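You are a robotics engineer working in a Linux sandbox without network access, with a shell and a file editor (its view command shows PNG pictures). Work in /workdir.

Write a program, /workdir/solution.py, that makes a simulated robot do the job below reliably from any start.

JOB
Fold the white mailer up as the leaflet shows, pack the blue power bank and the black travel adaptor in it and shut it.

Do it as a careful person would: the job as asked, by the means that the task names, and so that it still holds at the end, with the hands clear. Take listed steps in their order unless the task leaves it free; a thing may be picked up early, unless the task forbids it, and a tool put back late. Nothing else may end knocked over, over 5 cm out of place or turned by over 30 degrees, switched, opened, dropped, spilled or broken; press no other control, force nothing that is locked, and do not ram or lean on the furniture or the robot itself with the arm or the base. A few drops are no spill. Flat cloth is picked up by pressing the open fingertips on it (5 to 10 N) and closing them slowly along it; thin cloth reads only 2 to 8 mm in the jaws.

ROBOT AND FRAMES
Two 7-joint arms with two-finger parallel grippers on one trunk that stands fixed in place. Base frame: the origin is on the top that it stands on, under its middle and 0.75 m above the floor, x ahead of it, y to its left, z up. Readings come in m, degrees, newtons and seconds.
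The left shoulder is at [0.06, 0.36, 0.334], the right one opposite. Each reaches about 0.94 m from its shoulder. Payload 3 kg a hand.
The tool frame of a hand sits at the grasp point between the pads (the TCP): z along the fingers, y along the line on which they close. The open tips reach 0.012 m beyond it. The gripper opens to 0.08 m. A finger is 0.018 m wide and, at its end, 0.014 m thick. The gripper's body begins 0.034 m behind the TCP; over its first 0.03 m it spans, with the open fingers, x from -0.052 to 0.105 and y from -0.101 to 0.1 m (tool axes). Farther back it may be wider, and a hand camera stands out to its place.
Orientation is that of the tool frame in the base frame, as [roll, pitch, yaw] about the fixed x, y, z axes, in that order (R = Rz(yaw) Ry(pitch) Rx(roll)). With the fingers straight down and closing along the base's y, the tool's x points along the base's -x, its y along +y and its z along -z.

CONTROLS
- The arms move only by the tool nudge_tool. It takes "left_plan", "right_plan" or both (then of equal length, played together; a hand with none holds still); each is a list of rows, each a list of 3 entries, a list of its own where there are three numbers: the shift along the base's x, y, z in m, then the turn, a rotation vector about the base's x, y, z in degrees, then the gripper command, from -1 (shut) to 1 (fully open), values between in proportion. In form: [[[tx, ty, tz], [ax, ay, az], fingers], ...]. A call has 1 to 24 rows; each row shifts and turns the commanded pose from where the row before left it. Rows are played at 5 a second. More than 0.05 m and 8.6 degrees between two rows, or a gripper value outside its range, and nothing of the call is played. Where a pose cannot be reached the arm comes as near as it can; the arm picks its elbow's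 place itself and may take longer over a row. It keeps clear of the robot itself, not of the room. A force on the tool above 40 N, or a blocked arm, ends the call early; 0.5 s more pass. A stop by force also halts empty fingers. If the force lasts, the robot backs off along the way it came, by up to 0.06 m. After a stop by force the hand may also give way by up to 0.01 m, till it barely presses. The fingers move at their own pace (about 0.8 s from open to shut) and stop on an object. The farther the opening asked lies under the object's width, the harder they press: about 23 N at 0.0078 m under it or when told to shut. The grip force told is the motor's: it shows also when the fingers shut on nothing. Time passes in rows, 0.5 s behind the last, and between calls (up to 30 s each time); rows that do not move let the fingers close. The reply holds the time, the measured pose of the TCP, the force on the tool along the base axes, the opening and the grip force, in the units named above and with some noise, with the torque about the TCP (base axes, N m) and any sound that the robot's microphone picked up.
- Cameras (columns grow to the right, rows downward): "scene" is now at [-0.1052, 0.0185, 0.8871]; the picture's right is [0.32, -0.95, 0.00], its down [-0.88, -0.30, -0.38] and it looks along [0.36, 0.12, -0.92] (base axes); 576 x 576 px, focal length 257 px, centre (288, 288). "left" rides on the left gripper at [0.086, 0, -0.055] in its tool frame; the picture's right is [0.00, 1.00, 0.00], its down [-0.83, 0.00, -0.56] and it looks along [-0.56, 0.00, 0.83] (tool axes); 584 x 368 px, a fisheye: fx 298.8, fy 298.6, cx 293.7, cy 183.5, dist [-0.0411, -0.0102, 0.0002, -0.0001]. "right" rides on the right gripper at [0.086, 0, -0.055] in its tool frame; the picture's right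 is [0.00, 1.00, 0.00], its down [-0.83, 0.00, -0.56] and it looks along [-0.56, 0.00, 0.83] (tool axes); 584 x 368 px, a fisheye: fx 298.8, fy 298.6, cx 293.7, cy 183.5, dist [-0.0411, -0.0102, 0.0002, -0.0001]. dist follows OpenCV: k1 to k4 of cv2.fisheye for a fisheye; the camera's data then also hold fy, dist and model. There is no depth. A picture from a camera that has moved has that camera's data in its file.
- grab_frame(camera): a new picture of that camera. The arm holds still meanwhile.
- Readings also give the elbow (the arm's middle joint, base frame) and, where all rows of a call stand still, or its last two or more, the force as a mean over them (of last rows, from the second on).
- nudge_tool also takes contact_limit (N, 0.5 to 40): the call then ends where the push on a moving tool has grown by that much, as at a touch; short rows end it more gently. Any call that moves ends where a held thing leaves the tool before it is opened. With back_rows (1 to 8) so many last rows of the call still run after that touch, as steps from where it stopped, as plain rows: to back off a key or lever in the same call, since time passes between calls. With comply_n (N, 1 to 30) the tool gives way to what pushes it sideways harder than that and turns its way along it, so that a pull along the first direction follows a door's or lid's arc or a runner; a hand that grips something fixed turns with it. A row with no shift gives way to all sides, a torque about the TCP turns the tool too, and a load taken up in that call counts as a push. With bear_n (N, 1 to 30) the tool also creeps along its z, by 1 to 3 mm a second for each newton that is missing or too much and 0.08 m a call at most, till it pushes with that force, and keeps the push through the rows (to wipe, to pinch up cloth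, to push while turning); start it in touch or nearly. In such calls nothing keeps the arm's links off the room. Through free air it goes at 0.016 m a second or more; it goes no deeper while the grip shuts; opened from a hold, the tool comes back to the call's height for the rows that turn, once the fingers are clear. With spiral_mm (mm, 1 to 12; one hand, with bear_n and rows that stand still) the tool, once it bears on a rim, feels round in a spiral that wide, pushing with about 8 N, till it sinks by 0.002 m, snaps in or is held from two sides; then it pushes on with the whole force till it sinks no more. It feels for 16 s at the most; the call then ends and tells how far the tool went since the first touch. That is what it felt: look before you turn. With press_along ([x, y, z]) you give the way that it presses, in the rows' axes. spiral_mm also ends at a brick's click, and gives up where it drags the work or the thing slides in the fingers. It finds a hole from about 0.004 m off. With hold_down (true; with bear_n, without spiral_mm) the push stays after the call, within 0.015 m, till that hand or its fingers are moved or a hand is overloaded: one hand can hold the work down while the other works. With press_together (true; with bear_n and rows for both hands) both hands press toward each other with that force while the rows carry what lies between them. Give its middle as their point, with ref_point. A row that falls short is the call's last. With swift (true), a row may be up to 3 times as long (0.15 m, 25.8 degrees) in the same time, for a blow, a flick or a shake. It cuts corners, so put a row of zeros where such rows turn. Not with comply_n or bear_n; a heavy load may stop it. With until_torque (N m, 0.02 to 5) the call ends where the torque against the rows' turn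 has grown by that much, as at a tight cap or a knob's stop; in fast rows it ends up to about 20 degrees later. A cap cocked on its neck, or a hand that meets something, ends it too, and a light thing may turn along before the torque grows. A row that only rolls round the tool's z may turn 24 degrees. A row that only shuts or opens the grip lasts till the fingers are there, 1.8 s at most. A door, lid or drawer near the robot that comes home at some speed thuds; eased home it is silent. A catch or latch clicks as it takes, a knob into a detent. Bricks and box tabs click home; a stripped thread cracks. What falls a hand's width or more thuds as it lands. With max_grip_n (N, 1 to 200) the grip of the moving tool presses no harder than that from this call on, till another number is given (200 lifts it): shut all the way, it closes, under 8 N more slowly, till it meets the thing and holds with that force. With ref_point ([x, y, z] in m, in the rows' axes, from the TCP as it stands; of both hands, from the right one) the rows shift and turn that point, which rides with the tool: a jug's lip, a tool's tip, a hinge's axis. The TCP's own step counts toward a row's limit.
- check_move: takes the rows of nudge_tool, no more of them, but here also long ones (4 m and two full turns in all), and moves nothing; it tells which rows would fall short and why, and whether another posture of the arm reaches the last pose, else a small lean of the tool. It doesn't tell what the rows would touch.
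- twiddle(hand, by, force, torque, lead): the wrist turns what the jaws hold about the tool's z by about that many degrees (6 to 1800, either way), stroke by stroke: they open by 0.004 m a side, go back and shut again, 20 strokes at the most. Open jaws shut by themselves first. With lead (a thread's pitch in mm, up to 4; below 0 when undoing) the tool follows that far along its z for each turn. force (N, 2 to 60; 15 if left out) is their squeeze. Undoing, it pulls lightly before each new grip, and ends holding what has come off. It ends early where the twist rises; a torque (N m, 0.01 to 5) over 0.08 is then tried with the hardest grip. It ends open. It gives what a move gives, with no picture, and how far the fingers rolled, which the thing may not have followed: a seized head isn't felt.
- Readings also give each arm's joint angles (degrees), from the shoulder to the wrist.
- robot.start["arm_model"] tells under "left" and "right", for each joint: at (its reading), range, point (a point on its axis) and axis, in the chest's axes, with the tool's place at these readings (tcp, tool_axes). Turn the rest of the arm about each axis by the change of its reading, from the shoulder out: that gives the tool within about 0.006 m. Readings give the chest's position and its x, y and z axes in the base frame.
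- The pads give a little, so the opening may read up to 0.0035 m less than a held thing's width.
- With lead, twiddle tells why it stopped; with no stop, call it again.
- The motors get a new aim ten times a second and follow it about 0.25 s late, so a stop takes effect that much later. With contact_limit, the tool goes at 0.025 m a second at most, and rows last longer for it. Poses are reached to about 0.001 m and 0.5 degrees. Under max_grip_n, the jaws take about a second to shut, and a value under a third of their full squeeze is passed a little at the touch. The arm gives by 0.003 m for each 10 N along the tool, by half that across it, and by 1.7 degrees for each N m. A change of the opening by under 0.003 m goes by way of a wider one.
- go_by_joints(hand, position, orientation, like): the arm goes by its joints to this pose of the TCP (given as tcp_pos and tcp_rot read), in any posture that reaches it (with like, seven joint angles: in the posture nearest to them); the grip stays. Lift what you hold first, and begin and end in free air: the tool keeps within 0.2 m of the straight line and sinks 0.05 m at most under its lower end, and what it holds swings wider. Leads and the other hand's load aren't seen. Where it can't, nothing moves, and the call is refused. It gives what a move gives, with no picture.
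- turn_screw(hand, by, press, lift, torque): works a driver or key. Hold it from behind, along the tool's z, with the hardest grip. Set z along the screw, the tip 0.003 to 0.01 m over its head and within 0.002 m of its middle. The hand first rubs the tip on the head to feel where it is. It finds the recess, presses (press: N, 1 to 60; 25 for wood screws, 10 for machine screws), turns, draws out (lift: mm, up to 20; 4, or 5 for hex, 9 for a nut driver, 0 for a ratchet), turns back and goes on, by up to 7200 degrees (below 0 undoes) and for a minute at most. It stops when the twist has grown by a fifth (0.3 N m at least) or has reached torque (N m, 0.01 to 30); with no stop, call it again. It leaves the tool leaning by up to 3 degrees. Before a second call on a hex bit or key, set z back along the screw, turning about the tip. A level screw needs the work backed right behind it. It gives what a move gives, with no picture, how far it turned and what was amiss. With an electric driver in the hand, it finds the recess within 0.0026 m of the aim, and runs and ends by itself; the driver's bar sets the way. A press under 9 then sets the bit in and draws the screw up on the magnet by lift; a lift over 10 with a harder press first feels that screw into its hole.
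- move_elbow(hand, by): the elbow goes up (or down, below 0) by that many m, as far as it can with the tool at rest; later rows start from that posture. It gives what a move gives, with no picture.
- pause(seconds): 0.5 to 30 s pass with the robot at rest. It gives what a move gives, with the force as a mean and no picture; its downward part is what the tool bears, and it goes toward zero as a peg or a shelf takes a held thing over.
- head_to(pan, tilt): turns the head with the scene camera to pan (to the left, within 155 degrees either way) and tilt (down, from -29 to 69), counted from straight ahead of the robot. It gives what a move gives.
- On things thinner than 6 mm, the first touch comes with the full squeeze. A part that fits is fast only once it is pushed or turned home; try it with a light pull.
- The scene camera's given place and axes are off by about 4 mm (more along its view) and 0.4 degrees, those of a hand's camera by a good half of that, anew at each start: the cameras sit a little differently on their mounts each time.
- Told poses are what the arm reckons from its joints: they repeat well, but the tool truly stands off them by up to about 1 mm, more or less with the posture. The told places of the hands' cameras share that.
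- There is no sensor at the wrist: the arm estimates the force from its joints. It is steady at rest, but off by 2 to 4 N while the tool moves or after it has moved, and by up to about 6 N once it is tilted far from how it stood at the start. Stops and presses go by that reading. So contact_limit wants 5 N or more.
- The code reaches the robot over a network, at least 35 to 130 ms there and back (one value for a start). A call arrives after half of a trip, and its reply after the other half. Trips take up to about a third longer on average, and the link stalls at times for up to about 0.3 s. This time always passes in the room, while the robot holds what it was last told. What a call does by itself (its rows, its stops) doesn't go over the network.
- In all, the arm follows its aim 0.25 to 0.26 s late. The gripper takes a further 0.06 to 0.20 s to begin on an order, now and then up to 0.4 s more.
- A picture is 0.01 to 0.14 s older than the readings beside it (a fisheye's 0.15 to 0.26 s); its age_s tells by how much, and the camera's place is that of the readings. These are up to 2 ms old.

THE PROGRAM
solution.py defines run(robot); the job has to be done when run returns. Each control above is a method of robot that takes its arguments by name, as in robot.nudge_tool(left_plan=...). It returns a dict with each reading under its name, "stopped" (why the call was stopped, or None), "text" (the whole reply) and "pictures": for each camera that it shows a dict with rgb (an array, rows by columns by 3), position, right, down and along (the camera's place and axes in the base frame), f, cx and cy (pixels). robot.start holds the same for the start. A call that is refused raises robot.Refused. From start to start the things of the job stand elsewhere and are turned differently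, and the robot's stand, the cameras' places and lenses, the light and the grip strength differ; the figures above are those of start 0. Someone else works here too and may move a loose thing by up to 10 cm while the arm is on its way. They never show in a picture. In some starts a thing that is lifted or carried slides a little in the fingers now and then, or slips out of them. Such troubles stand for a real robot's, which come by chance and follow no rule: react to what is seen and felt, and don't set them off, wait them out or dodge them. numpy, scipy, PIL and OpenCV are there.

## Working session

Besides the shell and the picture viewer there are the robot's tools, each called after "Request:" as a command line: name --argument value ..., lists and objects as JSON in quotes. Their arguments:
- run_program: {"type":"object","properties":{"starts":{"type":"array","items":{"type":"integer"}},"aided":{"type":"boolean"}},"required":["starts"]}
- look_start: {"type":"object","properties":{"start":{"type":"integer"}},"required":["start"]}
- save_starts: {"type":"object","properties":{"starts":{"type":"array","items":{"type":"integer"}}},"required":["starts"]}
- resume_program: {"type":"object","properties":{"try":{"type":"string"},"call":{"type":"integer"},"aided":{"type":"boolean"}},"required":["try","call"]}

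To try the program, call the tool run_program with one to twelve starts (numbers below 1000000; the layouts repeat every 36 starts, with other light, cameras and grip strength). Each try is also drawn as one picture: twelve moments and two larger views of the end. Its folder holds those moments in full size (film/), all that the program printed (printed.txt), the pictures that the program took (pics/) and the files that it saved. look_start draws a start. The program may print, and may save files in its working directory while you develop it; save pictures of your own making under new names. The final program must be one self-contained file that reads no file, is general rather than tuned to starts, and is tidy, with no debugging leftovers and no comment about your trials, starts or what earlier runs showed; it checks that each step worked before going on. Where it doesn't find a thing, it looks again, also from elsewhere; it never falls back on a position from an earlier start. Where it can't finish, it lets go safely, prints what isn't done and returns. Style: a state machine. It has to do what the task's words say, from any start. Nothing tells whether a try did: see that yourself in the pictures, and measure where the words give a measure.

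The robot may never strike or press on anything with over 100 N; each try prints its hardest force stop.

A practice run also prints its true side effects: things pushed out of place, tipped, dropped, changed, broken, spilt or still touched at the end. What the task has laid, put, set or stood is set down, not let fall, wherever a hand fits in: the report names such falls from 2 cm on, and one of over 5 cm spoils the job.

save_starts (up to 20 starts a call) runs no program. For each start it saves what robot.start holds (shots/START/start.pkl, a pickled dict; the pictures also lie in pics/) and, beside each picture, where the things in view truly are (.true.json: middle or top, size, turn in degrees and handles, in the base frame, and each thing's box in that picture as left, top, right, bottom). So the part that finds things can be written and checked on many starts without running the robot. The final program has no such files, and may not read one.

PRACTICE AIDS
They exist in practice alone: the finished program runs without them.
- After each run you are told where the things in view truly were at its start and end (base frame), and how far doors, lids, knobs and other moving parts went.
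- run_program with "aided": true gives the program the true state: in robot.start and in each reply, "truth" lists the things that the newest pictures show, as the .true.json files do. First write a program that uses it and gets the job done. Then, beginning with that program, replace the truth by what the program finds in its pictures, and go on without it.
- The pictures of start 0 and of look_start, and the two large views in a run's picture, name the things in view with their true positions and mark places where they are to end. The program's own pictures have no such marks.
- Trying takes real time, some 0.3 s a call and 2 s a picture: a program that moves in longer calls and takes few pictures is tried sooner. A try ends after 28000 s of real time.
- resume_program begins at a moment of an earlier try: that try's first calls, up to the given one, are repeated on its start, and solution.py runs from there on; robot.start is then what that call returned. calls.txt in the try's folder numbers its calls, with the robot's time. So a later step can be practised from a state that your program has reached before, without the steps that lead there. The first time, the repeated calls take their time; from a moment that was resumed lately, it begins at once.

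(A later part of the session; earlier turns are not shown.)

```bash
cd /workdir; cat dev/src/e_eyes.py; cat dev/devtools.py; cat dev/build.sh dev/sl.sh dev/seg.sh dev/full_truth.py
```

```text
# ---------------------------------------------------------------------------- looking

CAMERAS = ("scene",) + HANDS
# The folded mailer is as tall as a hand's body stands over the table, so it takes up more room on the map.
FOLDED_OUTLINE = np.array([(-0.14, -0.11), (0.14, -0.11), (0.14, 0.235), (-0.14, 0.235)])
# Places and turns of the left hand, mirrored for the right, from which the cameras take in the whole table.
LOOKOUTS = ((0.42, 0.36, 0.3, 0), (0.42, 0.45, 0.33, 110), (0.36, 0.2, 0.33, -90), (0.42, 0.2, 0.33, -150),
            (0.4, 0.4, 0.38, 60), (0.36, 0.55, 0.3, 30))
MAILER_LOOKOUTS = ((0.31, 0.15, 0.29, -90), (0.38, 0.2, 0.34, -120), (0.3, 0.16, 0.36, -60))


def lookout(hand, x, y, z, yaw):
    return above(hand, Pose(vec(x, y * SIDE[hand], 0), attitude(yaw * SIDE[hand])), z)


class Eyes:
    """Takes the pictures and remembers where the things are."""

    def __init__(self, rig):
        self.rig = rig
        self.mounts = {camera: np.zeros(6) for camera in CAMERAS}
        self.woods = {camera: np.zeros(3) for camera in CAMERAS}
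        self.room = None
        self.shape = None
        self.places = {}
        self.doubted = []
        self.views = []
        self.looked = None
        self.fast = []

    def view(self, camera, picture):
        arms = {hand: (self.rig.joints(hand), self.rig.pose(hand), self.rig.gap(hand)) for hand in HANDS}
        return View(camera, picture, arms, self.mounts[camera], self.woods[camera])

    def shoot(self, *cameras):
        self.rig.dwell(0.5)
        return [self.view(camera, self.rig.call("grab_frame", camera=camera)["pictures"][camera]) for camera in cameras]

    def look_from(self, x, y, z, yaw, middle=0.0, cameras=CAMERAS):
        self.rig.opening.update(left=OPEN, right=OPEN)
        self.rig.move({hand: self.rig.aim[hand] for hand in HANDS})
        self.rig.spread({hand: lookout(hand, x, y + middle * SIDE[hand], z, yaw) for hand in HANDS})
        return self.shoot(*cameras)

    def survey(self):
        """Maps the table and finds the three things."""
        rig = self.rig
        views = [self.view(camera, picture) for camera, picture in rig.robot.start["pictures"].items()
                 if rig.reading is rig.robot.start]
        rig.call("head_to", pan=0, tilt=69)
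        views += self.look_from(*LOOKOUTS[1]) + self.look_from(*LOOKOUTS[2])
        self.read_room(views)
        rig.walls = self.room.walls()

    def read_room(self, views):
        for camera in CAMERAS:
            self.woods[camera][:] = wood_colour([view for view in views if view.camera == camera])
        colours, seen = top_view(views)
        table = find_table(colours, seen)
        self.room = Room(table, np.zeros(Room.SHAPE, bool))
        if not self.read_blank(views[-3:]):
            self.blank()
        self.read_mounts(views)
        feet = np.vstack([FOOT_BALLS, POST[:1]])
        robot = (np.linalg.norm(Room.cells()[..., None, :] - feet[:, :2], axis=-1) < feet[:, 3] + 0.02).any(-1)
        for _ in range(2):
            self.room.clutter[:] = False
            self.room.update([self.shape.place.spread(OUTLINE)] + [footprint(*pair) for pair in self.places.items()])
            self.room = Room(table, find_clutter(colours, seen, self.room, robot | (self.room.free < 0.03)))
            for item in ITEMS:
                self.read_item(item, views)

    def room_for(self, mover, only_tall=False):
        """The map with all that is in the way of an item or, for None, of the mailer."""
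        outlines = [footprint(item, place) for item, place in self.places.items() if item != mover]
        if mover and self.shape.angles["front"] > 45:
            outlines.append(self.shape.place.spread(FOLDED_OUTLINE))
        elif mover and not only_tall:
            outlines.append(self.shape.place.spread(OUTLINE))
        self.room.update(outlines)
        return self.room

    # ------------------------------------------------------------------------ the items

    def forget(self, item):
        self.places.pop(item, None)

    def doubt(self, item, place):
        """Searches pass over a place that has led to nothing, till one of them finds no other."""
        self.forget(item)
        self.doubted.append(place)

    def read_item(self, item, views, known=None):
        """Notes the likeliest place of an item: near a known one, else anywhere within the arms' range."""
        def plausible(place):
            if known:
                return place.apart(known) < 0.15
            return place.x > -0.13 and all(place.apart(spot) > 0.03 for spot in self.doubted)

        place = next(filter(plausible, find_item(item, views, self.room)), None)
        if place:
            self.places[item] = place

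    def item(self, item):
        """Where an item lies; it is searched for if that is not known."""
        for where in LOOKOUTS:
            if item not in self.places:
                self.read_item(item, self.look_from(*where))
        if item not in self.places:
            self.doubted.clear()
            raise Trouble("the %s is not to be seen" % item.name)
        return self.places[item]

    def item_near(self, item, place, hand):
        """Where a hand's camera sees an item, turned as little as may be against the place given."""
        self.forget(item)
        self.read_item(item, self.shoot(hand), place)
        if item not in self.places:
            self.doubt(item, place)
            raise Trouble("the %s is not where it was" % item.name)
        seen = self.places[item]
        return seen._replace(yaw=place.yaw + wrap(item.ways * (seen.yaw - place.yaw)) / item.ways)

    def packed(self):
        """The items that the last look shows inside the mailer, with their X in it."""
        return {item: X for item, X in find_packed(self.views, self.shape.place).items() if item not in self.places}

    # ------------------------------------------------------------------------ the mailer

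    def expect(self, place):
        self.shape = self.shape._replace(place=place)

    def read_blank(self, views):
        place, share = find_blank(views, self.room)
        if share > 0.6:
            self.shape = Shape(place, FLAT)
        return share > 0.6

    def blank(self):
        """The flat blank's place, wherever it lies; items that show elsewhere than they lay are noted, too."""
        self.rig.rest(*HANDS)
        views = self.shoot("scene")
        if not self.read_blank(views) and not any(self.read_blank(self.look_from(*where)) for where in LOOKOUTS[2:]):
            raise Trouble("the mailer is not to be seen")
        for item, known in self.places.items():
            self.read_item(item, views, known)
            if self.places[item].apart(known) < 0.02:
                self.places[item] = known
        return self.shape.place

    def read_mounts(self, views):
        refine(views, as_state(self.shape), (6, 4, 3, 2, 2), cameras=CAMERAS)

    def calibrate(self):
        """Finds how the cameras sit on their mounts, from pictures of the flat blank from all sides."""
        views = self.look_from(*MAILER_LOOKOUTS[0])
        for hand in HANDS:
            self.rig.rest(OTHER[hand])
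            for where in ((0.25, 0.03, 0.27, -180), (0.2, 0.03, 0.27, -10)):
                self.rig.travel(hand, lookout(hand, *where))
                views += self.shoot(hand)
        self.read_mounts(views)

    def read_shape(self, views, sought):
        state, share = find_shape(views, as_state(self.shape), [name for name in sought if name not in self.fast])
        if share > 0.6:
            self.shape = as_shape(state)
        return share > 0.6

    def look(self):
        """The mailer's place and the angles of its creases."""
        if self.looked is not self.rig.reading:
            middle = float(np.clip(self.shape.place.y, -0.1, 0.1))
            for where in MAILER_LOOKOUTS:
                self.views = self.look_from(*where, middle)
                if self.read_shape(self.views, NAMES[1:]):
                    break
            else:
                raise Trouble("the mailer is not to be made out")
            self.looked = self.rig.reading
        return self.shape

    def look_at_lid(self):
        """The lid's slope, with one more picture from low behind the mailer, where a gap shows best."""
        box = self.look().place
        self.rig.rest("right")
        pose = tip_over(box.at(-0.02, 0.1), 0.11, attitude(box.yaw - 90, 38, box.yaw + 90))
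        self.rig.hover("left", pose, OPEN)
        self.rig.must({"left": pose})
        slope = find_lid(self.shoot("left")[0], box)
        self.rig.leave("left")
        return slope

    def glance(self, hand):
        """The mailer's shape while the other hand holds its front and back walls up and this one works on its side."""
        self.shape = self.shape._replace(angles={**self.shape.angles, "front": 87, "back": 87})
        if not self.read_shape(self.shoot("scene", hand), of(hand, SIDE_PARTS)):
            raise Trouble("the mailer is not to be made out")
        return self.shape

    def confirm(self, hand):
        if not self.still_there(self.shoot(hand)):
            raise Trouble("the mailer lies elsewhere now")

    def still_there(self, views):
        return still_there(views, as_state(self.shape))


# ============================================================ DEV ONLY
LOG = open('log.txt', 'w')
np.set_printoptions(precision=4, suppress=True, linewidth=200)
def log(*a):
    print(*a, file=LOG); LOG.flush()
SH={'front wall':'F','back wall':'B','lid':'L','tuck flap':'T','left front ear':'lfe','right front ear':'rfe','left back ear':'lbe','right back ear':'rbe','left outer wall':'lo','left wall top':'lt','left inner wall':'li','right outer wall':'ro','right wall top':'rt','right inner wall':'ri','left lid wing':'lw','right lid wing':'rw'}
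class DevRig(Rig):
    def __init__(s, robot):
        s.pool = set(); s.n = 0; s.things = {}; s.ang = {}; s.seen = {}; s.verbose = False; s.box = None
        super().__init__(robot); s.take(robot.start)
        for h in HANDS:
            if robot.start[h + '_grip_force'] > 3: s.opening[h] = 0
    def take(s, r):
        tr = r.get('truth', [])
        if isinstance(tr, dict): tr = tr.get('things', [])
        s.seen = {}; s.fresh = set()
        for t in tr:
            n = t['name']; s.things[n] = t; s.fresh.add(n); s.pool.add(n)
            if n == 'white mailer': s.box = Place(t['centre'][0], t['centre'][1], t['yaw']); s.tilt = (t.get('tilt'), t['centre'][2])
            elif n.startswith('white mailer ') and n[13:] in SH: s.ang[SH[n[13:]]] = s.seen[SH[n[13:]]] = t['now']
        Y = []
        for n, t in s.things.items():
            if n in s.fresh and n[13:] in ('front wall', 'back wall', 'left outer wall', 'right outer wall'):
                Y.append((n[13:], vec(*t['pivot'])))
        s.pivots = dict(Y)
    def call(s, name, **kw):
        try: r = super().call(name, **kw)
        except s.robot.Refused as e:
            log('   REFUSED', name, str(e)[:200]); raise
        s.n += 1; s.take(r)
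        extra = ' '.join(l for l in r['text'].split('\n') if not l.startswith(('hardest press','left_','right_','time_s','chest','head pan','pictures','truth','left joints','right joints','stopped','stops so far')))
        if name != 'grab_frame' and (r.get('stopped') or extra.strip()): log(f'   [{s.n}] {name}', r.get('stopped') and str(r['stopped'])[:110] or '', extra[:220])
        return r
    def say(s, tag, hands='lr'):
        r = s.reading; o = f"[{s.n}] {tag} t={r['time_s']:.0f}"
        for h in HANDS:
            if h[0] in hands:
                o += f" | {h[0]} {np.round(s.pose(h).p*1000).astype(int).tolist()} F{np.round(s.force(h)).astype(int).tolist()} g{s.gap(h)*1000:.0f}".replace(', ', ',')
                if 'q' in hands: o += ' q' + str(np.round(s.joints(h)).astype(int).tolist()).replace(' ', '')
        b = s.box
        log(o, f'| box {b.x*1000:.0f},{b.y*1000:.0f},{b.yaw:.0f}' + (f' tilt{s.tilt}' if s.tilt[0] else '') if b else '', ' '.join(f'{k}={v:.0f}' for k, v in sorted(s.seen.items()) if abs(v) > 1.5))
    def must(s, paths, **k):
        try: super().must(paths, **k)
        finally:
            if s.verbose: s.say('      .', ''.join(h[0] for h in HANDS if h in paths or s.aim[h].p[2] < 0.1))
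    def move(s, paths, **k):
        r = super().move(paths, **k)
        if s.verbose and k.get('wait') == 2 and k.get('step') == 0.003:
            h = next(iter(paths)); s.say('      . rock %.0f gap %.1f grip %.0f' % (math.degrees(math.asin(s.aim[h].R[1, 2])) * -SIDE[h], 1000 * s.gap(h), s.reading[h + '_grip_force']), h[0])
        return r
    def look(s, c='scene'): return s.call('grab_frame', camera=c)
LONG={'F':'front','B':'back','L':'lid','T':'tuck','lfe':'left front ear','rfe':'right front ear','lbe':'left back ear','rbe':'right back ear','lo':'left outer','lt':'left top','li':'left inner','ro':'right outer','rt':'right top','ri':'right inner','lw':'left wing','rw':'right wing'}
import pickle
RECORDS=[]
def record(kind, rig, views, **more):
    RECORDS.append(dict(kind=kind, n=rig.n, t=rig.reading['time_s'], state=getattr(rig,'state',None), views=[v if isinstance(v, dict) else v.note for v in views], box=rig.box and tuple(fine_box(rig)), ang=dict(rig.ang), things={k:v for k,v in rig.things.items() if k in (BANK.name, ADAPTOR.name)}, fresh=set(rig.pool), **more))
    pickle.dump(RECORDS, open('records.pkl','wb'))
def note(rig, camera, picture):
    return dict(camera=camera, sum=int(np.asarray(picture['rgb'], np.int64).sum()), joints={h: rig.joints(h).tolist() for h in HANDS}, poses={h: (rig.pose(h).p.tolist(), rig.pose(h).R.tolist()) for h in HANDS}, gaps={h: rig.gap(h) for h in HANDS})
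def perr(p, x, y, yaw, ways=1): return '%.1f,%.1f,%.1f' % (1000 * (p.x - x), 1000 * (p.y - y), wrap(ways * (p.yaw - yaw)) / ways)
class LogEyes(Eyes):
    """real perception, recorded"""
    def view(s, camera, picture):
        v = super().view(camera, picture); v.note = note(s.rig, camera, picture); return v
    def shoot(s, *c):
        s.rig.pool = set(); return super().shoot(*c)
    def rec(s, kind, views, **more):
        record(kind, s.rig, views, mounts={**{c: m.copy() for c, m in s.mounts.items()}, **{'w' + c: m.copy() for c, m in s.woods.items()}}, before=s.shape and as_state(s.shape), table=s.room and s.room.table, **more)
    def read_room(s, views):
        s.rec('room', views); s.quiet = True; super().read_room(views); s.quiet = False; log('  table', np.round(s.room.table, 3)); pickle.dump(s.room.clutter, open('clutter.pkl', 'wb'))
        for it in ITEMS: s.tell(it)
    quiet = False
    def tell(s, it):
        t = s.rig.things.get(it.name); p = s.places.get(it)
        log('  item', it.name[:5], p and '%.3f,%.3f,%.0f' % p, t and p and 'err ' + perr(p, *t['centre'][:2], t['yaw'], it.ways), t and (t['centre'][2] > 0.015 or t['centre'][2] < 0.01 or t['tilt']) and t or '')
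    def read_item(s, it, views, near=None):
        was = s.places.get(it); super().read_item(it, views, near)
        if not s.quiet and not (was and near is was and s.places[it].apart(was) < 0.02): s.rec('item', views, item=it.name); s.tell(it)
    def read_blank(s, views):
        s.rec('blank', views); ok = super().read_blank(views)
        log('[%d] blank t=%.0f' % (s.rig.n, s.rig.reading['time_s']), ok and '%.3f,%.3f,%.1f' % s.shape.place, ok and s.rig.box and 'err ' + perr(s.shape.place, *fine_box(s.rig))); return ok
    def read_mounts(s, views):
        if not s.quiet: s.rec('mounts', views)
        super().read_mounts(views)
    subst = False
    def truth_shape(s):
        rig = s.rig; return Shape(Place(*map(float, fine_box(rig))), {v: rig.ang.get(k, 0.0) for k, v in LONG.items()})
    def read_shape(s, views, sought):
        rig = s.rig; s.rec('shape', views, sought=list(sought), fast=list(s.fast)); ok = super().read_shape(views, sought)
        if not rig.box:
            log('[%d] SHAPE t=%.0f' % (rig.n, rig.reading['time_s']), ok, '%.3f,%.3f,%.1f' % s.shape.place, ' '.join('%s=%.0f' % (k, s.shape.angles[v]) for k, v in LONG.items() if abs(s.shape.angles[v]) > 3)); return ok
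        T = s.truth_shape(); d = as_state(s.shape) - as_state(T); d[2] = wrap(d[2]); rig.seen = dict(rig.ang)
        errs = ' '.join('%s%+.0f' % (k, d[ENTRY[v]]) for k, v in LONG.items() if abs(d[ENTRY[v]]) > 4.5 and k[1:] not in ('t', 'i'))
        bad = not ok or np.linalg.norm(d[:2]) > 0.006 or abs(d[2]) > 3 or any(abs(d[ENTRY[v]]) > 20 for k, v in LONG.items() if k[1:] not in ("t", "i") and not (len(views) == 2 and k[1:] == "o"))
        rig.say('SHAPE%d %.2f err %s %s%s' % (len(views), share_seen(views, as_state(s.shape)), perr(s.shape.place, *T.place), errs, ' PERR' * int(bad)), '')
        if bad and s.subst: s.shape = T; return True
        return ok
    def packed(s):
        out = super().packed(); true = {}
        for it in ITEMS:
            t = s.rig.things.get(it.name); b = s.shape.place
            if t:
                X, Y = turned(vec(*t['centre'][:2]) - (b.x, b.y), -b.yaw)
                if abs(X) < 0.08 and abs(Y) < 0.06: true[it] = X
        log('  packed', {k.name[:5]: round(v, 3) for k, v in out.items()}, 'true', {k.name[:5]: round(float(v), 3) for k, v in true.items()}, 'PERR' if s.rig.box and set(out) != set(true) else '')
        return true if s.rig.box and s.subst and set(out) != set(true) else out
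    def still_there(s, views):
        s.rec('confirm', views); ok = super().still_there(views); b = s.rig.box
        if b and ok != near(b, s.shape.place, 0.009, 4):
            s.rig.say('confirm %s PERR' % ok, '')
            if s.subst: return not ok
        return ok
class DevJob(Job):
    def __init__(s, rig, eyes):
        super().__init__(rig, eyes)
        for name in s.STATES: setattr(s, name, s.wrapped(name, getattr(s, name)))
        for obj, names in ((s.handler, 'draw_out pick carry set_down pack'), (s.slider, 'push drag'), (s.folder, 'prise bend take_wing drop_wing take_front drop_front turn_ear push_ear_in gather_ears lift_side roll_side catch_side squeeze_side crease_back squeeze_again raise_lid tuck_lid press_lid')):
            for name in names.split(): setattr(obj, name, s.traced(name, getattr(obj, name)))
    def wrapped(s, name, f):
        def g():
            e = s.eyes; SNAPS[s.rig.n] = dict(state=name, mounts={c: m.tolist() for c, m in e.mounts.items()}, woods={c: m.tolist() for c, m in e.woods.items()}, table=e.room and tuple(map(float, e.room.table)), clutter=e.room and np.packbits(e.room.clutter).tobytes(), places={i.name: tuple(map(float, p)) for i, p in e.places.items()}, shape=e.shape and as_state(e.shape).tolist(), things=dict(s.rig.things), ang=dict(s.rig.ang), box=s.rig.box and tuple(s.rig.box), fast=list(e.fast), clicks=s.rig.clicks); pickle.dump(SNAPS, open('snaps.pkl', 'wb'))
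            s.rig.state = name; log('== %s [%d] t=%.0f' % (name, s.rig.n, s.rig.reading['time_s']))
            try: return f()
            except Trouble as e:
                import traceback
                s.rig.say('TROUBLE %s @%s' % (e, '>'.join('%s:%d' % (x.name, x.lineno) for x in traceback.extract_tb(e.__traceback__)[1:] if x.name != 'g')), 'lrq'); raise
        return g
    def traced(s, name, f):
        def g(*a, **k):
            was = s.rig.verbose; s.rig.verbose = name in VERBOSE
            try: r = f(*a, **k)
            finally: s.rig.verbose = was
            s.rig.say('  ' + name, ''); return r
        return g
def run(robot):
    import traceback
    try: experiment(robot)
    except Exception: log(traceback.format_exc())
def fine_box(rig):
    """box place from the pivots of the parts"""
    P = {'front wall': (0, -0.0615), 'back wall': (0, 0.0615), 'left outer wall': (-0.093, 0), 'right outer wall': (0.093, 0)}
    flat = {'tuck flap': (0, 0.254), 'lid': (0, 0.134), 'left lid wing': (-0.082, 0.194), 'right lid wing': (0.082, 0.194)}
    b = rig.box; A = [(0, 0)]; W = [(b.x, b.y)]
    for n, t in rig.things.items():
        if n in rig.pool and 'pivot' in t and t['pivot'][2] < 0.0035:
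            loc = turned(vec(*t['pivot'][:2]) - (b.x, b.y), -b.yaw)
            if n[13:] in P or n[13:] in flat: A.append({**P, **flat}[n[13:]]); W.append(t['pivot'][:2])
    A, W = np.array(A, float), np.array(W, float); a, w = A - A.mean(0), W - W.mean(0)
    if len(A) < 3: return b
    yaw = math.degrees(math.atan2((a[:,0]*w[:,1]-a[:,1]*w[:,0]).sum(), (a*w).sum())); o = W.mean(0) - turned(A.mean(0), yaw)
    res = np.abs(turned(A, yaw) + o - W).max()
    if res > 0.002: log('   fine_box residual', res)
    return Place(o[0], o[1], yaw)

SNAPS = {}
VERBOSE = ('tuck_lid', 'raise_lid', 'lift_side', 'catch_side', 'squeeze_side', 'squeeze_again', 'gather_ears', 'prise', 'bend', 'crease_back')
def restore(rig, eyes, blob, n):
    import base64, zlib
    d = pickle.loads(zlib.decompress(base64.b64decode(blob))); rig.n = n
    for c in CAMERAS: eyes.mounts[c][:] = d['mounts'][c]; eyes.woods[c][:] = d['woods'][c]
    eyes.room = Room(d['table'], np.unpackbits(np.frombuffer(d['clutter'], np.uint8))[:Room.SHAPE[0] * Room.SHAPE[1]].reshape(Room.SHAPE) > 0)
    rig.walls = eyes.room.walls(); eyes.fast = d.get('fast', of('left', LOCKED) + of('right', LOCKED)); rig.clicks = d.get('clicks', 2)
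    eyes.places = {i: Place(*d['places'][i.name]) for i in ITEMS if i.name in d['places']}; eyes.shape = as_shape(np.array(d['shape']))
    rig.things = {**d['things'], **rig.things}; rig.ang = {**d['ang'], **rig.ang}; rig.box = rig.box or (d['box'] and Place(*d['box']))
    return d['state']
#!/bin/bash
cd /workdir; cat dev/src/*.py dev/devtools.py "$@" > solution.py; python3 -m py_compile solution.py
#!/bin/bash
cut -c1-${2:-220} /workdir/runs/$1/log.txt | sed -E 's/ +\. / /; s/lw=[0-9]+ //; s/ rw=[0-9]+//'
#!/bin/bash
# seg.sh RUN FROMCALL TOCALL [width]
python3 - "$@" <<'P'
import sys,re
run,a,b=sys.argv[1],int(sys.argv[2]),int(sys.argv[3]); w=int(sys.argv[4]) if len(sys.argv)>4 else 150
n=0
for l in open('/workdir/runs/%s/log.txt'%run):
    m=re.search(r'\[(\d+)\]',l[:30])
    if m: n=int(m.group(1))
    if a<=n<=b:
        l=re.sub(r'hardest press of base.*|; the commanded pose.*|\(the readings are.*','',l.rstrip()).replace(' | box ',' |').replace('      . ','').replace('nudge_tool ','').replace('the force on the tool ','')
        if re.match(r'^   \[\d+\] [a-z_]* *$',l): continue
        if len(sys.argv)>5: l=re.sub(r' (%s)=-?\d+'%sys.argv[5],'',l)
        print(l[:w])
P
def experiment(robot):
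    rig = DevRig(robot); DevJob(rig, LogEyes(rig)).run(); rig.look(); rig.say('end')
```

```bash
cd /workdir; dev/sl.sh 086_start168 260 | tail -90; tail -60 runs/086_start168/calls.txt | cut -c1-200
```

```text
[715] SHAPE3 0.92 err 0.1,2.6,-0.1 T+5 t=1228 | box 295,4,-91 B=89 F=90 L=-83 T=59 lbe=90 lfe=90 li=85 lo=90 lt=95 rbe=90 rfe=90 ri=97 ro=90 rt=82
  packed {'blue ': -0.057} true {'blue ': -0.056} 
  item black 0.292,0.143,88 err -1.8,0.5,-1.0 
   [721] nudge_tool stopped in row 2 (right hand): the force on the tool passed its limit at 46 N (the readings are from after the 
   [723] nudge_tool stopped in row 3 (right hand): the force on the tool passed its limit at 46 N (the readings are from after the 
   [725] nudge_tool stopped in row 6 (right hand): the force on the tool passed its limit at 41 N (the readings are from after the 
[726] TROUBLE a move was stopped or fell short @pack:2345>pack:1543>take:1505>pick:1464>must:2403>must:290 t=1243 | l [420,360,260] F[1,0,0] g80 q[1,-28,-1,158,-1,50,0] | r [293,148,85] F[0,1,4] g80 q[61,26,4,124,-5,32,-108] | box 293,-1,-92 B=89 F=90 L=-83 lb
== pack [729] t=1246
[736] SHAPE3 0.91 err 0.7,2.7,-0.1 T+5 t=1252 | box 293,-1,-92 B=89 F=90 L=-83 T=59 lbe=90 lfe=90 li=86 lo=90 lt=94 rbe=90 rfe=90 ri=97 ro=90 rt=82
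  packed {'blue ': -0.055} true {'blue ': -0.053} 
  item black 0.293,0.143,88 err -1.3,0.3,-1.0 
   [742] nudge_tool stopped in row 2 (right hand): the force on the tool passed its limit at 44 N (the readings are from after the 
   [744] nudge_tool stopped in row 3 (right hand): the force on the tool passed its limit at 40 N (the readings are from after the 
   [747] nudge_tool stopped in row 8 (right hand): the force on the tool changed by as much as was asked; the commanded pose now l 
  item black 0.298,0.150,88 err -0.1,0.9,-2.5 
[757]   draw_out t=1285 | box 310,-18,-90 B=89 F=90 L=-83 T=59 lbe=90 li=86 lo=90 lt=94
[757] TROUBLE the hand met something next to the black travel adaptor @pack:2345>pack:1543>take:1505>pick:1468 t=1285 | l [334,176,200] F[0,0,-1] g0 q[36,-18,-1,158,-3,53,-6] | r [420,-360,260] F[1,1,0] g80 q[0,-28,0,158,0,50,0] | box 310,-18,-90 B=89 F=90 L=-
== pack [757] t=1285
[764] SHAPE3 0.92 err 0.4,2.7,0.0 T+6 t=1292 | box 310,-18,-90 B=89 F=90 L=-83 T=59 lbe=90 lfe=90 li=86 lo=90 lt=94 rbe=90 rfe=90 ri=97 ro=90 rt=82
  packed {'blue ': -0.057} true {'blue ': -0.055} 
[772]   take_front t=1302 | box 310,-18,-90 B=89 F=90 lbe=90 lfe=90 li=86 lo=90 lt=94 rbe=90 rfe=90 ri=97 ro=90 rt=82
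[775]   drop_front t=1306 | box 281,-3,-90 B=89 F=90 lfe=90 li=86 lo=90 lt=94 rbe=90 rfe=90 ri=97 ro=90 rt=82
== pack [775] t=1306
[782] SHAPE3 0.92 err 0.4,2.8,-0.2 T+5 t=1312 | box 281,-3,-90 B=89 F=90 L=-83 T=59 lbe=90 lfe=90 li=86 lo=90 lt=94 rbe=90 rfe=90 ri=97 ro=90 rt=82
  packed {'blue ': -0.056} true {'blue ': -0.054} 
  item black 0.297,0.149,92 err -1.4,-0.1,1.5 
   [789] nudge_tool stopped in row 5 (right hand): the force on the tool changed by as much as was asked; the commanded pose now l 
  item black 0.301,0.160,92 err -1.0,1.1,1.0 
[799]   draw_out t=1339 | box 290,-12,-89 B=89 F=90 L=-84 T=59 lbe=90 li=86 lo=90 lt=95 lw=87
[799] TROUBLE the hand met something next to the black travel adaptor @pack:2345>pack:1543>take:1505>pick:1468 t=1339 | l [340,186,200] F[0,1,0] g0 q[36,-18,-4,158,-4,53,-6] | r [420,-360,260] F[0,1,-1] g80 q[0,-28,0,158,0,50,0] | box 290,-12,-89 B=89 F=90 L=-
== pack [799] t=1339
[806] SHAPE3 0.92 err 0.3,2.7,0.1 T+5 t=1346 | box 290,-12,-89 B=89 F=90 L=-84 T=59 lbe=90 lfe=90 li=86 lo=90 lt=95 rbe=90 rfe=90 ri=97 ro=90 rt=82
  packed {'blue ': -0.057} true {'blue ': -0.056} 
  item black 0.300,0.159,92 err -1.7,0.0,1.0 
   [813] nudge_tool stopped in row 7 (left hand): the force on the tool changed by as much as was asked; the commanded pose now li 
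  item black 0.306,0.173,93 err -0.8,1.6,1.0 
[821]   draw_out t=1370 | box 296,-11,-88 B=89 F=90 L=-84 T=59 lbe=90 li=86 lo=90 lt=95 lw=87
[821] TROUBLE the hand met something next to the black travel adaptor @pack:2345>pack:1530>put_aside:1519>take:1505>pick:1468 t=1370 | l [346,196,200] F[-1,1,-1] g0 q[32,-18,-2,158,-3,53,-7] | r [420,-360,260] F[1,0,0] g80 q[0,-28,0,158,0,50,0] | box 296,-11,-
== pack [821] t=1370
[828] SHAPE3 0.92 err 0.4,2.7,0.2 T+5 t=1376 | box 296,-11,-88 B=89 F=90 L=-84 T=59 lbe=90 lfe=90 li=86 lo=90 lt=95 rbe=90 rfe=90 ri=97 ro=90 rt=82
  packed {'blue ': -0.057} true {'blue ': -0.055} 
  item black 0.305,0.171,93 err -1.8,0.5,1.0 
   [835] nudge_tool stopped in row 7 (left hand): the force on the tool changed by as much as was asked; the commanded pose now li 
  item black 0.315,0.206,96 err -0.2,2.4,2.5 
[843]   draw_out t=1400 | box 296,-11,-88 B=89 F=90 L=-84 T=59 lbe=90 li=86 lo=90 lt=94 lw=87
[843] TROUBLE the hand met something next to the black travel adaptor @pack:2345>pack:1530>put_aside:1519>take:1505>pick:1468 t=1400 | l [354,208,200] F[0,1,-1] g0 q[30,-18,-2,158,-4,54,-7] | r [420,-360,260] F[2,0,1] g80 q[0,-28,0,158,0,50,0] | box 296,-11,-8
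== pack [843] t=1400
[850] SHAPE3 0.92 err 0.7,3.1,0.1 T+5 t=1407 | box 296,-11,-88 B=89 F=90 L=-84 T=59 lbe=90 lfe=90 li=86 lo=90 lt=94 rbe=90 rfe=90 ri=97 ro=90 rt=82
  packed {'blue ': -0.057} true {'blue ': -0.055} 
  item black 0.314,0.204,93 err -1.1,0.4,0.0 
[859]   pick t=1422 | box 296,-11,-88 B=89 F=90 L=-84 lbe=90 li=86 lo=90 lt=94 lw=87
[861]   carry t=1431 | box 296,-11,-88 B=89 L=-84 T=59 rbe=90 rfe=90 ri=97 ro=90 rt=82
   [863] nudge_tool stopped in row 6 (left hand): the force on the tool changed by as much as was asked; the commanded pose now li 
[865]   set_down t=1437 | box 296,-11,-88 B=89 L=-84 T=59 rbe=90 rfe=90 ri=97 ro=90 rt=82
  item black 0.182,0.719,162 err 1.4,-1.8,-0.5 
[867]   pack t=1438 | box 296,-11,-88 B=89 L=-84 T=59 ri=97 ro=90 rt=82
== pack [867] t=1438
[874] SHAPE3 0.92 err 0.5,2.9,0.0 T+5 t=1446 | box 296,-11,-88 B=89 F=90 L=-84 T=59 lbe=90 lfe=90 li=86 lo=90 lt=94 rbe=90 rfe=90 ri=97 ro=90 rt=82
  packed {'blue ': -0.057} true {'blue ': -0.055} 
  item black 0.182,0.722,160 err 1.0,1.2,-2.0 
[883]   pick t=1462 | box 296,-11,-88 B=89 L=-84 T=59 ri=97 ro=90 rt=82
   [885] nudge_tool stopped in row 16 (left hand): the held thing left the tool; the commanded pose is now the measured one 
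[886] TROUBLE the black travel adaptor slipped out of the fingers @pack:2345>pack:1543>take:1507>put_in:1536>carry:2540>carry:1494>check_grip:1451 t=1474 | l [300,152,114] F[0,2,-1] g0 q[19,-10,26,171,14,19,34] | r [420,-360,260] F[0,1,0] g80 q[0,-28,0,158,0,5
== pack [888] t=1477
[895] SHAPE3 0.92 err 0.4,2.9,0.0 T+5 t=1484 | box 296,-11,-88 B=89 F=90 L=-84 T=59 lbe=90 lfe=90 li=86 lo=90 lt=94 rbe=90 rfe=90 ri=97 ro=90 rt=82
  packed {'blue ': -0.057} true {'blue ': -0.055} 
  item black 0.323,0.307,38 err 0.6,2.4,5.5 
  item black 0.322,0.305,34 err -0.0,0.3,1.0 
[911]   pick t=1504 | box 296,-11,-88 B=89 lbe=90 lfe=90 li=86 lo=90 lt=94
   [912] nudge_tool stopped in row 12 (left hand): the held thing left the tool; the commanded pose is now the measured one 
[915] TROUBLE the black travel adaptor slipped out of the fingers @pack:2345>pack:1530>put_aside:1519>take:1507><lambda>:1519>carry:2540>carry:1494>check_grip:1451 t=1518 | l [182,726,36] F[0,1,-1] g0 q[-39,26,-30,137,18,50,-14] | r [420,-360,259] F[1,1,0] g80
== pack [917] t=1521
[924] SHAPE3 0.92 err 0.7,3.0,0.1 T+5 t=1528 | box 296,-11,-88 B=89 F=90 L=-84 T=59 lbe=90 lfe=90 li=86 lo=90 lt=94 rbe=90 rfe=90 ri=97 ro=90 rt=82
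  packed {'blue ': -0.057} true {'blue ': -0.055} 
  item black 0.334,0.400,67 err 1.2,2.8,1.0 
  item black 0.332,0.397,66 err -0.6,-0.1,0.0 
[940]   pick t=1548 | box 296,-11,-88 lbe=90 lfe=90 li=86 lo=90 lt=94 rt=82
[941]   carry t=1553 | box 296,-11,-88 B=89 L=-84 T=59 ri=97 ro=90 rt=82
   [943] nudge_tool stopped in row 6 (left hand): the force on the tool changed by as much as was asked; the commanded pose now li 
[946]   set_down t=1560 | box 296,-11,-88 B=89 L=-84 T=59 ri=97 ro=90 rt=82
  item black 0.180,0.719,160 err 0.5,-1.7,-1.5 
[948]   pack t=1561 | box 296,-11,-88 B=89 L=-84 T=59 ri=97 ro=90 rt=82
== pack [948] t=1561
[955] SHAPE3 0.92 err 0.6,3.1,0.1 T+5 t=1568 | box 296,-11,-88 B=89 F=90 L=-84 T=59 lbe=90 lfe=90 li=86 lo=90 lt=94 rbe=90 rfe=90 ri=97 ro=90 rt=82
  packed {'blue ': -0.056} true {'blue ': -0.055} 
  item black 0.181,0.723,160 err 0.9,2.0,-2.0 
[964]   pick t=1584 | box 296,-11,-88 B=89 L=-84 T=59 ri=97 ro=90 rt=82
   [966] nudge_tool stopped in row 13 (left hand): the held thing left the tool; the commanded pose is now the measured one 
[967] TROUBLE the black travel adaptor slipped out of the fingers @pack:2345>pack:1543>take:1507>put_in:1536>carry:2540>carry:1494>check_grip:1451 t=1597 | l [301,153,114] F[0,1,-1] g0 q[19,-10,26,171,13,19,34] | r [420,-360,260] F[0,1,1] g80 q[0,-28,0,158,0,5
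[971] end t=1601 | l [420,360,260] F[1,0,0] g0 | r [420,-359,260] F[0,1,0] g80 | box 296,-11,-88 lbe=90 li=86 lt=94 ri=97 ro=90 rt=82
912 1506.8 s nudge_tool
913 1507.6 s nudge_tool
914 1512.8 s nudge_tool
915 1517.8 s nudge_tool
916 1519.2 s nudge_tool
917 1520.8 s nudge_tool
918 1522.5 s nudge_tool
919 1525.4 s go_by_joints
920 1527.4 s go_by_joints
921 1528.5 s pause
922 1528.6 s grab_frame
923 1528.8 s grab_frame
924 1528.9 s grab_frame
925 1530.0 s nudge_tool
926 1532.1 s go_by_joints
927 1534.1 s go_by_joints
928 1535.2 s pause
929 1535.3 s grab_frame
930 1535.4 s grab_frame
931 1535.5 s grab_frame
932 1536.7 s go_by_joints
933 1538.2 s go_by_joints
934 1540.2 s nudge_tool
935 1541.3 s pause
936 1541.5 s grab_frame
937 1542.5 s nudge_tool
938 1545.5 s nudge_tool
939 1547.2 s nudge_tool
940 1548.3 s nudge_tool
941 1553.3 s nudge_tool
942 1554.2 s nudge_tool
943 1556.2 s nudge_tool
944 1557.0 s nudge_tool
945 1558.3 s nudge_tool
946 1560.1 s nudge_tool
947 1561.2 s pause
948 1561.3 s grab_frame
949 1562.1 s nudge_tool
950 1565.2 s go_by_joints
951 1567.3 s go_by_joints
952 1568.4 s pause
953 1568.5 s grab_frame
954 1568.6 s grab_frame
955 1568.7 s grab_frame
956 1571.0 s go_by_joints
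957 1574.9 s go_by_joints
958 1576.5 s nudge_tool
959 1577.6 s pause
960 1577.7 s grab_frame
961 1578.8 s nudge_tool
962 1581.4 s nudge_tool
963 1583.1 s nudge_tool
964 1584.1 s nudge_tool
965 1589.2 s nudge_tool
966 1592.2 s nudge_tool
967 1597.2 s nudge_tool
968 1598.6 s nudge_tool
969 1599.6 s nudge_tool
970 1601.3 s go_by_joints
971 1601.4 s grab_frame
```

```bash
cd /workdir; cat dev/src/c_blank.py; sed -n 1,140p dev/src/h_fold.py
```

```text
# ---------------------------------------------------------------------------- the blank and the room

# The mailer's frame: X along the front wall, Y from the middle of the bottom toward the lid.
CARD = 0.003
HALF_OUTLINE = np.array([
    (0.012, -0.134), (0.090, -0.134), (0.090, -0.132), (0.121, -0.130), (0.146, -0.116), (0.146, -0.0628),
    (0.166, -0.0628), (0.166, -0.0588), (0.243, -0.056), (0.243, 0.056), (0.166, 0.0588), (0.166, 0.0628),
    (0.146, 0.0628), (0.146, 0.116), (0.121, 0.130), (0.090, 0.132), (0.082, 0.137), (0.093, 0.138), (0.105, 0.144),
    (0.121, 0.157), (0.133, 0.170), (0.145, 0.187), (0.145, 0.224), (0.082, 0.246), (0.082, 0.253), (0.0765, 0.253),
    (0.0765, 0.298), (0.071, 0.312), (0.057, 0.318)])
OUTLINE = np.vstack([HALF_OUTLINE, HALF_OUTLINE[::-1] * (-1, 1)])
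MIDDLE = vec(0, 0.061)
LID_HINGE = vec(0.063, 0.074)  # Y and height, once the walls stand.


class Place(namedtuple("Place", "x y yaw")):
    """Where a thing lies on the table."""

    def at(self, X=0.0, Y=0.0, z=0.0):
        return vec(self.x, self.y, z) + X * heading(self.yaw) + Y * heading(self.yaw + 90)

    def spread(self, points):
        return turned(points, self.yaw) + (self.x, self.y)

    def moved(self, shift):
        return Place(self.x + shift[0], self.y + shift[1], self.yaw)

    def apart(self, other):
        return math.hypot(self.x - other.x, self.y - other.y)


Item = namedtuple("Item", "name width length height ways")  # ways: from how many sides it can be gripped
BANK = Item("blue power bank", 0.054, 0.1, 0.022, 2)
ADAPTOR = Item("black travel adaptor", 0.05, 0.056, 0.026, 4)
ITEMS = (BANK, ADAPTOR)
Shape = namedtuple("Shape", "place angles")


def footprint(item, place):
    return place.spread(np.array([(-1, -1), (1, -1), (1, 1), (-1, 1)]) * (item.width / 2, item.length / 2))


class Room:
    """A map of the table: its bounds and what else lies on it."""

    CELL = 0.01
    CORNER = vec(-0.6, -1.2)
    SHAPE = (150, 240)

    def __init__(self, table, clutter):
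        self.table = table
        self.clutter = clutter
        self.amid_clutter = cv2.erode(clutter.astype(np.uint8), np.ones((7, 7), np.uint8))
        self.update([])

    @classmethod
    def cells(cls):
        return np.stack(np.indices(cls.SHAPE), -1) * cls.CELL + cls.CORNER

    def update(self, outlines):
        taken = self.clutter.astype(np.uint8)
        for outline in outlines:
            cv2.fillPoly(taken, [np.round((outline - self.CORNER) / self.CELL)[:, ::-1].astype(np.int32)], 1)
        self.free = self.CELL * (cv2.distanceTransform(1 - taken, cv2.DIST_L2, 5).clip(0, 100)
                                 - cv2.distanceTransform(taken, cv2.DIST_L2, 5))

    def walls(self):
        """The lowest and the highest x and y that the arms may take up: a wall may stand at the table's far edges."""
        _, x1, y0, y1 = self.table
        return vec(-1, min(y0, -0.55)), vec(max(x1, 0.72) - 0.005, y1)

    def index(self, points):
        index = np.clip(np.round((points[..., :2] - self.CORNER) / self.CELL), 0, np.array(self.SHAPE) - 1).astype(int)
        return index[..., 0], index[..., 1]

    def distance(self, points):
        """From points to the nearest thing on the table."""
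        return self.free[self.index(points)]

    def littered(self, point):
        return self.amid_clutter[self.index(point)]

    def inside(self, points):
        """From points to the table's edge; below 0 beyond it."""
        x0, x1, y0, y1 = self.table
        x, y = points[..., 0], points[..., 1]
        return np.minimum(np.minimum(x - x0, x1 - x), np.minimum(y - y0, y1 - y))


# ---------------------------------------------------------------------------- planning how the flat blank slides

GYRATION = 0.15
PUSH_LENGTHS = vec(0.008, 0.016, 0.026, 0.04, 0.06, 0.08, 0.105, 0.13, 0.16, 0.19, 0.22, 0.25)
RIM = OUTLINE[[3, 4, 8, 9, 21, 22, 27, 28]]
RIM = np.vstack([RIM, RIM * (-1, 1), [(0, -0.134), (0, 0.318), (0.243, 0), (-0.243, 0)]]) - MIDDLE
Pushes = namedtuple("Pushes", "way turn shift tip")


def edge_pushes():
    """For seats of a fingertip round the blank and lengths of a push: how the blank and the tip move."""
    seats = []
    for a, b, count in (((0.035, -0.134), (0.095, -0.134), 3), ((0.146, -0.101), (0.146, -0.095), 1),
                        ((0.185, -0.058), (0.22, -0.057), 2), ((0.243, -0.035), (0.243, 0.035), 3),
                        ((0.22, 0.057), (0.185, 0.058), 2), ((0.146, 0.095), (0.146, 0.101), 1),
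                        ((0.145, 0.205), (0.145, 0.21), 1), ((0.125, 0.231), (0.115, 0.2345), 1),
                        ((0.0765, 0.285), (0.0765, 0.29), 1), ((0.04, 0.318), (0.0, 0.318), 2)):
        inward = heading(bearing(np.subtract(b, a)) + 90)[:2]
        seats += [(point - 0.012 * inward, inward, (-14, 0, 14)) for point in np.linspace(a, b, count)]
    for point, way, spread in (((0.158, -0.075), 135, 50), ((0.158, 0.075), -135, 50), ((0.127, 0.143), -174, 50),
                               ((0.089, 0.256), -145, 40)):
        seats.append((vec(*point), heading(way)[:2], np.linspace(-spread, spread, 5)))
    seats += [(point * (-1, 1), way * (-1, 1), slants) for point, way, slants in seats if point[0] > 1e-6]
    seat, way, force = np.array([(point - MIDDLE, way, turned(way, slant))
                                 for point, way, slants in seats for slant in slants]).transpose(1, 0, 2)
    spin = (seat[:, 0] * force[:, 1] - seat[:, 1] * force[:, 0]) / GYRATION ** 2
    spin[np.abs(spin) < 1e-3] = 1e-3
    speed = np.linalg.norm(force + spin[:, None] * turned(seat, 90), axis=1)
    turn = np.degrees((spin / speed)[:, None] * PUSH_LENGTHS)
    pole = (turned(force, 90) / spin[:, None])[:, None]
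    shift = pole - turned(pole, turn)
    tip = np.concatenate([(seat - 0.03 * way)[:, None], seat[:, None], shift + turned(seat[:, None], turn)], 1)
    return Pushes(way, turn, shift, tip)


PUSHES = edge_pushes()


def within_reach(hand, points, room):
    """Where an upright hand can work on the table."""
    radius = np.linalg.norm(points - FOOT[hand][:2], axis=-1)
    x, outward = points[..., 0], points[..., 1] * SIDE[hand]
    return ((radius > 0.32) & (radius < 0.72) & (x > np.where(outward > 0.15, 0.2, 0.15)) & (outward > -0.16)
            & (outward < 0.62) & (room.distance(points) > 0.035))


def plan_slide(place, goal, room, futile):
    """The first move of a cheap series of pushes on the edge, which turn, and drags, which shift.

    No push begins near one of the futile points.
    Gives (None, shift, None) for a drag and (hand, path of the fingertip, bearing of its way in) for a push.
    """
    def middle(p):
        return np.r_[p.spread(MIDDLE), p.yaw]

    def risk(states):
        rim = states[:, None, :2] + turned(RIM[None], states[:, 2:])
        hit = np.maximum(0.02 - room.distance(rim).min(1), 0)
        overhang = np.maximum(-room.inside(rim).min(1) - 0.08, 0)
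        return (hit / 0.015) ** 2 + (overhang / 0.04) ** 2

    start, end = middle(place), middle(goal)
    askew, way = abs(wrap(start[2] - end[2])), end[:2] - start[:2]
    if askew < 2 or askew < min(45, 250 * np.linalg.norm(way)) and risk(np.linspace(start, end, 4)[1:]).max() < 0.5:
        return None, way, None
    spots = np.array([(x, y) for x in np.arange(0.11, 0.26, 0.035) for y in np.arange(-0.16, 0.17, 0.08)] + [end[:2]])
    states, cost, first = start[None], np.zeros(1), None
    best_cost, best_move = math.inf, None
    for _ in range(8):
        tips = states[:, None, None, :2] + turned(PUSHES.tip[None], states[:, 2][:, None, None])
        left, right = (np.logical_and.accumulate(within_reach(hand, tips, room), 2)[:, :, 2:] for hand in HANDS)
        fresh = (np.linalg.norm(tips[:, :, 1, None] - np.reshape(futile, (-1, 2)), axis=-1) > 0.05).all(-1)
        i, j, k = np.nonzero((left | right) & fresh[..., None])
        pushed = np.c_[states[i, :2] + turned(PUSHES.shift[j, k], states[i, 2]), states[i, 2] + PUSHES.turn[j, k]]
        risks = np.zeros(left.shape)
        risks[i, j, k] = risk(pushed)
        push_cost = cost[i] + 1 + np.maximum.accumulate(risks, 2)[i, j, k] + 0.6 * (PUSH_LENGTHS[k] / 0.25) ** 2
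        use_right = right[i, j, k] & (~left[i, j, k] | (tips[i, j, 1, 1] + tips[i, j, k + 2, 1] > 0))
        m, n = np.indices((len(states), len(spots))).reshape(2, -1)
        dragged = np.c_[spots[n], states[m, 2]]
        way = np.linalg.norm((dragged - states[m])[:, :2], axis=1)
        drag_cost = (cost[m] + 0.7 + way / 0.1 + np.maximum(risk(dragged), risk((dragged + states[m]) / 2))
                     + 10 * (way < 0.02))
        first = np.vstack([np.c_[j, k, use_right], np.c_[n, n * 0 - 1, n * 0]]) if first is None else first[np.r_[i, m]]
        states, cost = np.vstack([pushed, dragged]), np.r_[push_cost, drag_cost]
        askew = np.abs(wrap(states[:, 2] - end[2]))
        remainder = np.linalg.norm((states - end)[:, :2], axis=1) / 0.1
        total = cost + remainder + np.where(askew < 3.4, askew / 3.4, 50 + askew / 3)
        if total.min() < best_cost:
            best_cost, best_move = total.min(), first[total.argmin()]
        order = np.argsort(cost + 0.7 * remainder + askew / 17)[:3000]
        distinct = np.unique(np.round(states[order] / (0.03, 0.04, 11.5)).astype(int), axis=0, return_index=True)[1]
        keep = order[np.sort(distinct)[:30]]
        states, cost, first = states[keep], cost[keep], first[keep]
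        if cost.min() + 1 > best_cost:
            break
    j, k, hand = best_move
    if k < 0:
        return None, spots[j] - start[:2], None
    return HANDS[hand], start[:2] + turned(PUSHES.tip[j, :k + 3], place.yaw), bearing(PUSHES.way[j]) + place.yaw


# ---------------------------------------------------------------------------- folding

# Where the mailer has to lie for each step, so that both arms have room and the table still bears it.
FLAT_PLACE = Place(0.052, 0, -90)
WING_PLACE = Place(0.122, 0, -90)
BACK_PLACE = Place(0.16, 0, -90)
SIDE_PLACE = {"left": Place(0.292, -0.04, -90), "right": Place(0.292, 0.075, -90)}
LAST_WALL_PLACE = Place(0.334, -0.077, -83)
PACK_PLACE = Place(0.28, 0, -90)

SPRUNG = 16  # The angle at which a panel rests after its first lift.
# Angles of a side's outer wall and of its inner wall against that, as the side is first lifted and then rolled.
SIDE_LIFT = ((3, 11), (7, 13), (10, 15), (13, 19), (16, 23), (19, 26), (25, 29), (31, 32), (38, 35), (45, 38), (50, 42))
SIDE_RAISE = ((18, 2), (22, 3), (25, 5), (27, 11), (28, 22), (33, 25), (38, 29), (45, 33), (52, 37), (62, 41), (75, 46))
SIDE_ROLL = ((87, 55), (90, 70), (90, 80), (90, 90))
# Opening, X and height of fingertips that squeeze a side; they rise as its tabs ride up on the bottom.
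SIDE_SQUEEZE = ((0.04, 0.0755, 0.033), (0.032, 0.0795, 0.033), (0.024, 0.0835, 0.032), (0.02, 0.085, 0.0335),
                (0.016, 0.087, 0.0355), (0.012, 0.0885, 0.0375), (0.0085, 0.0895, 0.039))
# Slope of the lid, distance of the rear fingertip from its hinge, and opening, as the lid is shut.
LID_SHUT = ((133, 0.11, 0.044), (133, 0.103, 0.044), (133, 0.095, 0.048), (133, 0.085, 0.052), (134, 0.077, 0.052),
            (139, 0.07, 0.052), (143, 0.066, 0.052), (148, 0.065, 0.052), (154, 0.065, 0.052), (157, 0.065, 0.058))
LID_HOME = ((159, 0.065, 0.066), (161, 0.065, 0.073), (164, 0.066, 0.08), (172, 0.066, 0.08), (178, 0.066, 0.08),
            (183, 0.066, 0.08))


def slope(degrees):
    return heading(degrees)[:2]


def side_edge(outer, inner, length=0.07):
    """X and height of the point on the outside of an inner wall that lies that far from its hinge."""
    return (vec(0.093, CARD / 2) + 0.073 * slope(outer) + 0.007 * slope(outer + inner / 2)
            + length * slope(outer + inner) + CARD / 2 * slope(outer + inner - 90))


def lifted(shape, hand):
    """Whether a finger gets behind the free edge of a side."""
    outer, top, inner = (shape.angles[name] for name in of(hand, SIDE_PARTS))
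    return side_edge(outer, top + inner)[1] > 0.043


def near(place, goal, distance=0.012, angle=3.0):
    return place.apart(goal) < distance and abs(wrap(place.yaw - goal.yaw)) < angle


class Flap(namedtuple("Flap", "hinge outward length R")):
    """A panel with a level hinge on the table, and how a shut hand stands that pushes it from its edge."""

    def at(self, distance, height):
        """The tip's side that faces the hinge at that distance from it, its lowest corner at that height."""
        pose = tip_over(self.hinge, height, self.R)
        ahead = (pose.p - self.hinge) @ self.outward - extent(self.R, -self.outward)
        return shifted(pose, (distance - ahead) * self.outward)

    def beyond(self, gap, height):
        return self.at(self.length + gap, height)

    def arc(self, angle, overlap, squeeze=0.0):
        """The tip behind the panel at that angle, that far past its edge, and pressed that far toward the hinge."""
        c, s = slope(angle)
        radius = self.length - squeeze - overlap * (angle > 90)
        return self.at(radius * c + CARD / 2 * s, radius * s + CARD / 2 * (1 - c) - overlap * (angle <= 90))


class Folder:
    """The folds of the mailer. Card springs back, so each crease is bent well past where it is to stay."""

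    def __init__(self, rig, eyes):
        self.rig, self.eyes = rig, eyes

    def approach(self, hand, pose, opening):
        """Hovers over a pose and makes sure that the mailer is still where it was."""
        self.rig.hover(hand, pose, opening)
        self.eyes.confirm(hand)

    def hold_down(self, hand, pose, opening, depth=0.005):
        self.rig.rest(OTHER[hand])
        self.approach(hand, pose, opening)
        self.rig.press(hand, pose, depth)

    def pinch(self, hand, pose, **options):
        rig = self.rig
        rig.opening[hand] = 0.01
        rig.must({hand: pose}, step=0.003)
        rig.grip(hand, 0, **options)
        if not 0.0012 < rig.gap(hand) < 0.006:
            raise Trouble("the fingers missed the card")

    # ------------------------------------------------------------------------ panels with a level hinge

    def prise(self, flaps, give=0.0):
        """Lifts flat panels by pushing on their cut edges, so that they stay far enough up for a finger.

        The push follows the mailer as far as that may give way. Gives the flaps as they were felt.
        """
        rig = self.rig
        heights = rig.seat({hand: flap.beyond(0.008, 0) for hand, flap in flaps.items()})
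        if len(flaps) == 1:
            (hand, flap), = flaps.items()
            error = rig.find_edge(hand, flap.beyond(0, heights[hand]), flap.outward)
            flaps = {hand: flap._replace(hinge=flap.hinge + error)}
        rig.must({hand: flap.beyond(-0.003, heights[hand]) for hand, flap in flaps.items()}, step=0.002, wait=1)
        rig.must({hand: [flap.arc(angle, -heights[hand], 0.003 + give * min(1, angle / 20)) for angle in np.linspace(2, 47, 10)]
                  for hand, flap in flaps.items()})
        rig.must({hand: [flap.arc(47, 0, -0.006), flap.beyond(0.01, 0.6 * flap.length)]
                  for hand, flap in flaps.items()}, step=0.012)
        return flaps

    def bend(self, flaps, start, top, overlap):
        """Pushes raised panels over to the top angle, with the tips at last that far past their edges."""
        rig = self.rig
        start = min(start, 80)
        rig.must({hand: [flap.arc(start, -0.02, -0.008), flap.arc(start, 0.011, -0.007)]
                  for hand, flap in flaps.items()}, step=0.012)
        up = np.r_[np.linspace(start, min(top, 90), math.ceil((90 - start) / 7) + 1), np.arange(top, 95, -6.0)[::-1]]
        rig.must({hand: [flap.arc(angle, np.interp(angle, (90, 120, max(top, 121)), (0.011, 0.013, overlap)),
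                                  0.002 * (angle < 110)) for angle in up] for hand, flap in flaps.items()})
        rig.dwell()
        rig.must({hand: [flap.arc(angle, np.interp(angle, (120, max(top, 121)), (0.013, overlap)))
                         for angle in np.arange(top - 10, 0.55 * top - 25, -10)] for hand, flap in flaps.items()})

    def fold_flap(self, hand, flap, angle, top, overlap=0.013, give=0.0):
        self.rig.hover(hand, flap.beyond(0.008, 0), 0)
        if angle < 13:
            flap = self.prise({hand: flap}, give)[hand]
        else:
            self.rig.descend({hand: flap.arc(min(angle, 80), 0, -0.008)}, 0.02)
        self.bend({hand: flap}, max(angle, SPRUNG), top, overlap)

    def crease_tuck(self, shape):
        """The tuck flap is left springy: pressing on the front wall, it keeps the lid shut."""
        box = shape.place
        self.hold_down("left", tip_over(box.at(-0.068, 0.12), CARD, attitude(box.yaw + 18)), 0.04)
        flap = Flap(box.at(0.04, 0.254), heading(box.yaw + 90), 0.0665, attitude(box.yaw + 180))
        self.fold_flap("right", flap, shape.angles["tuck"], 112)
        self.rig.leave(*HANDS, over=0.05)

    def crease_wings(self, shape, hands):
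```

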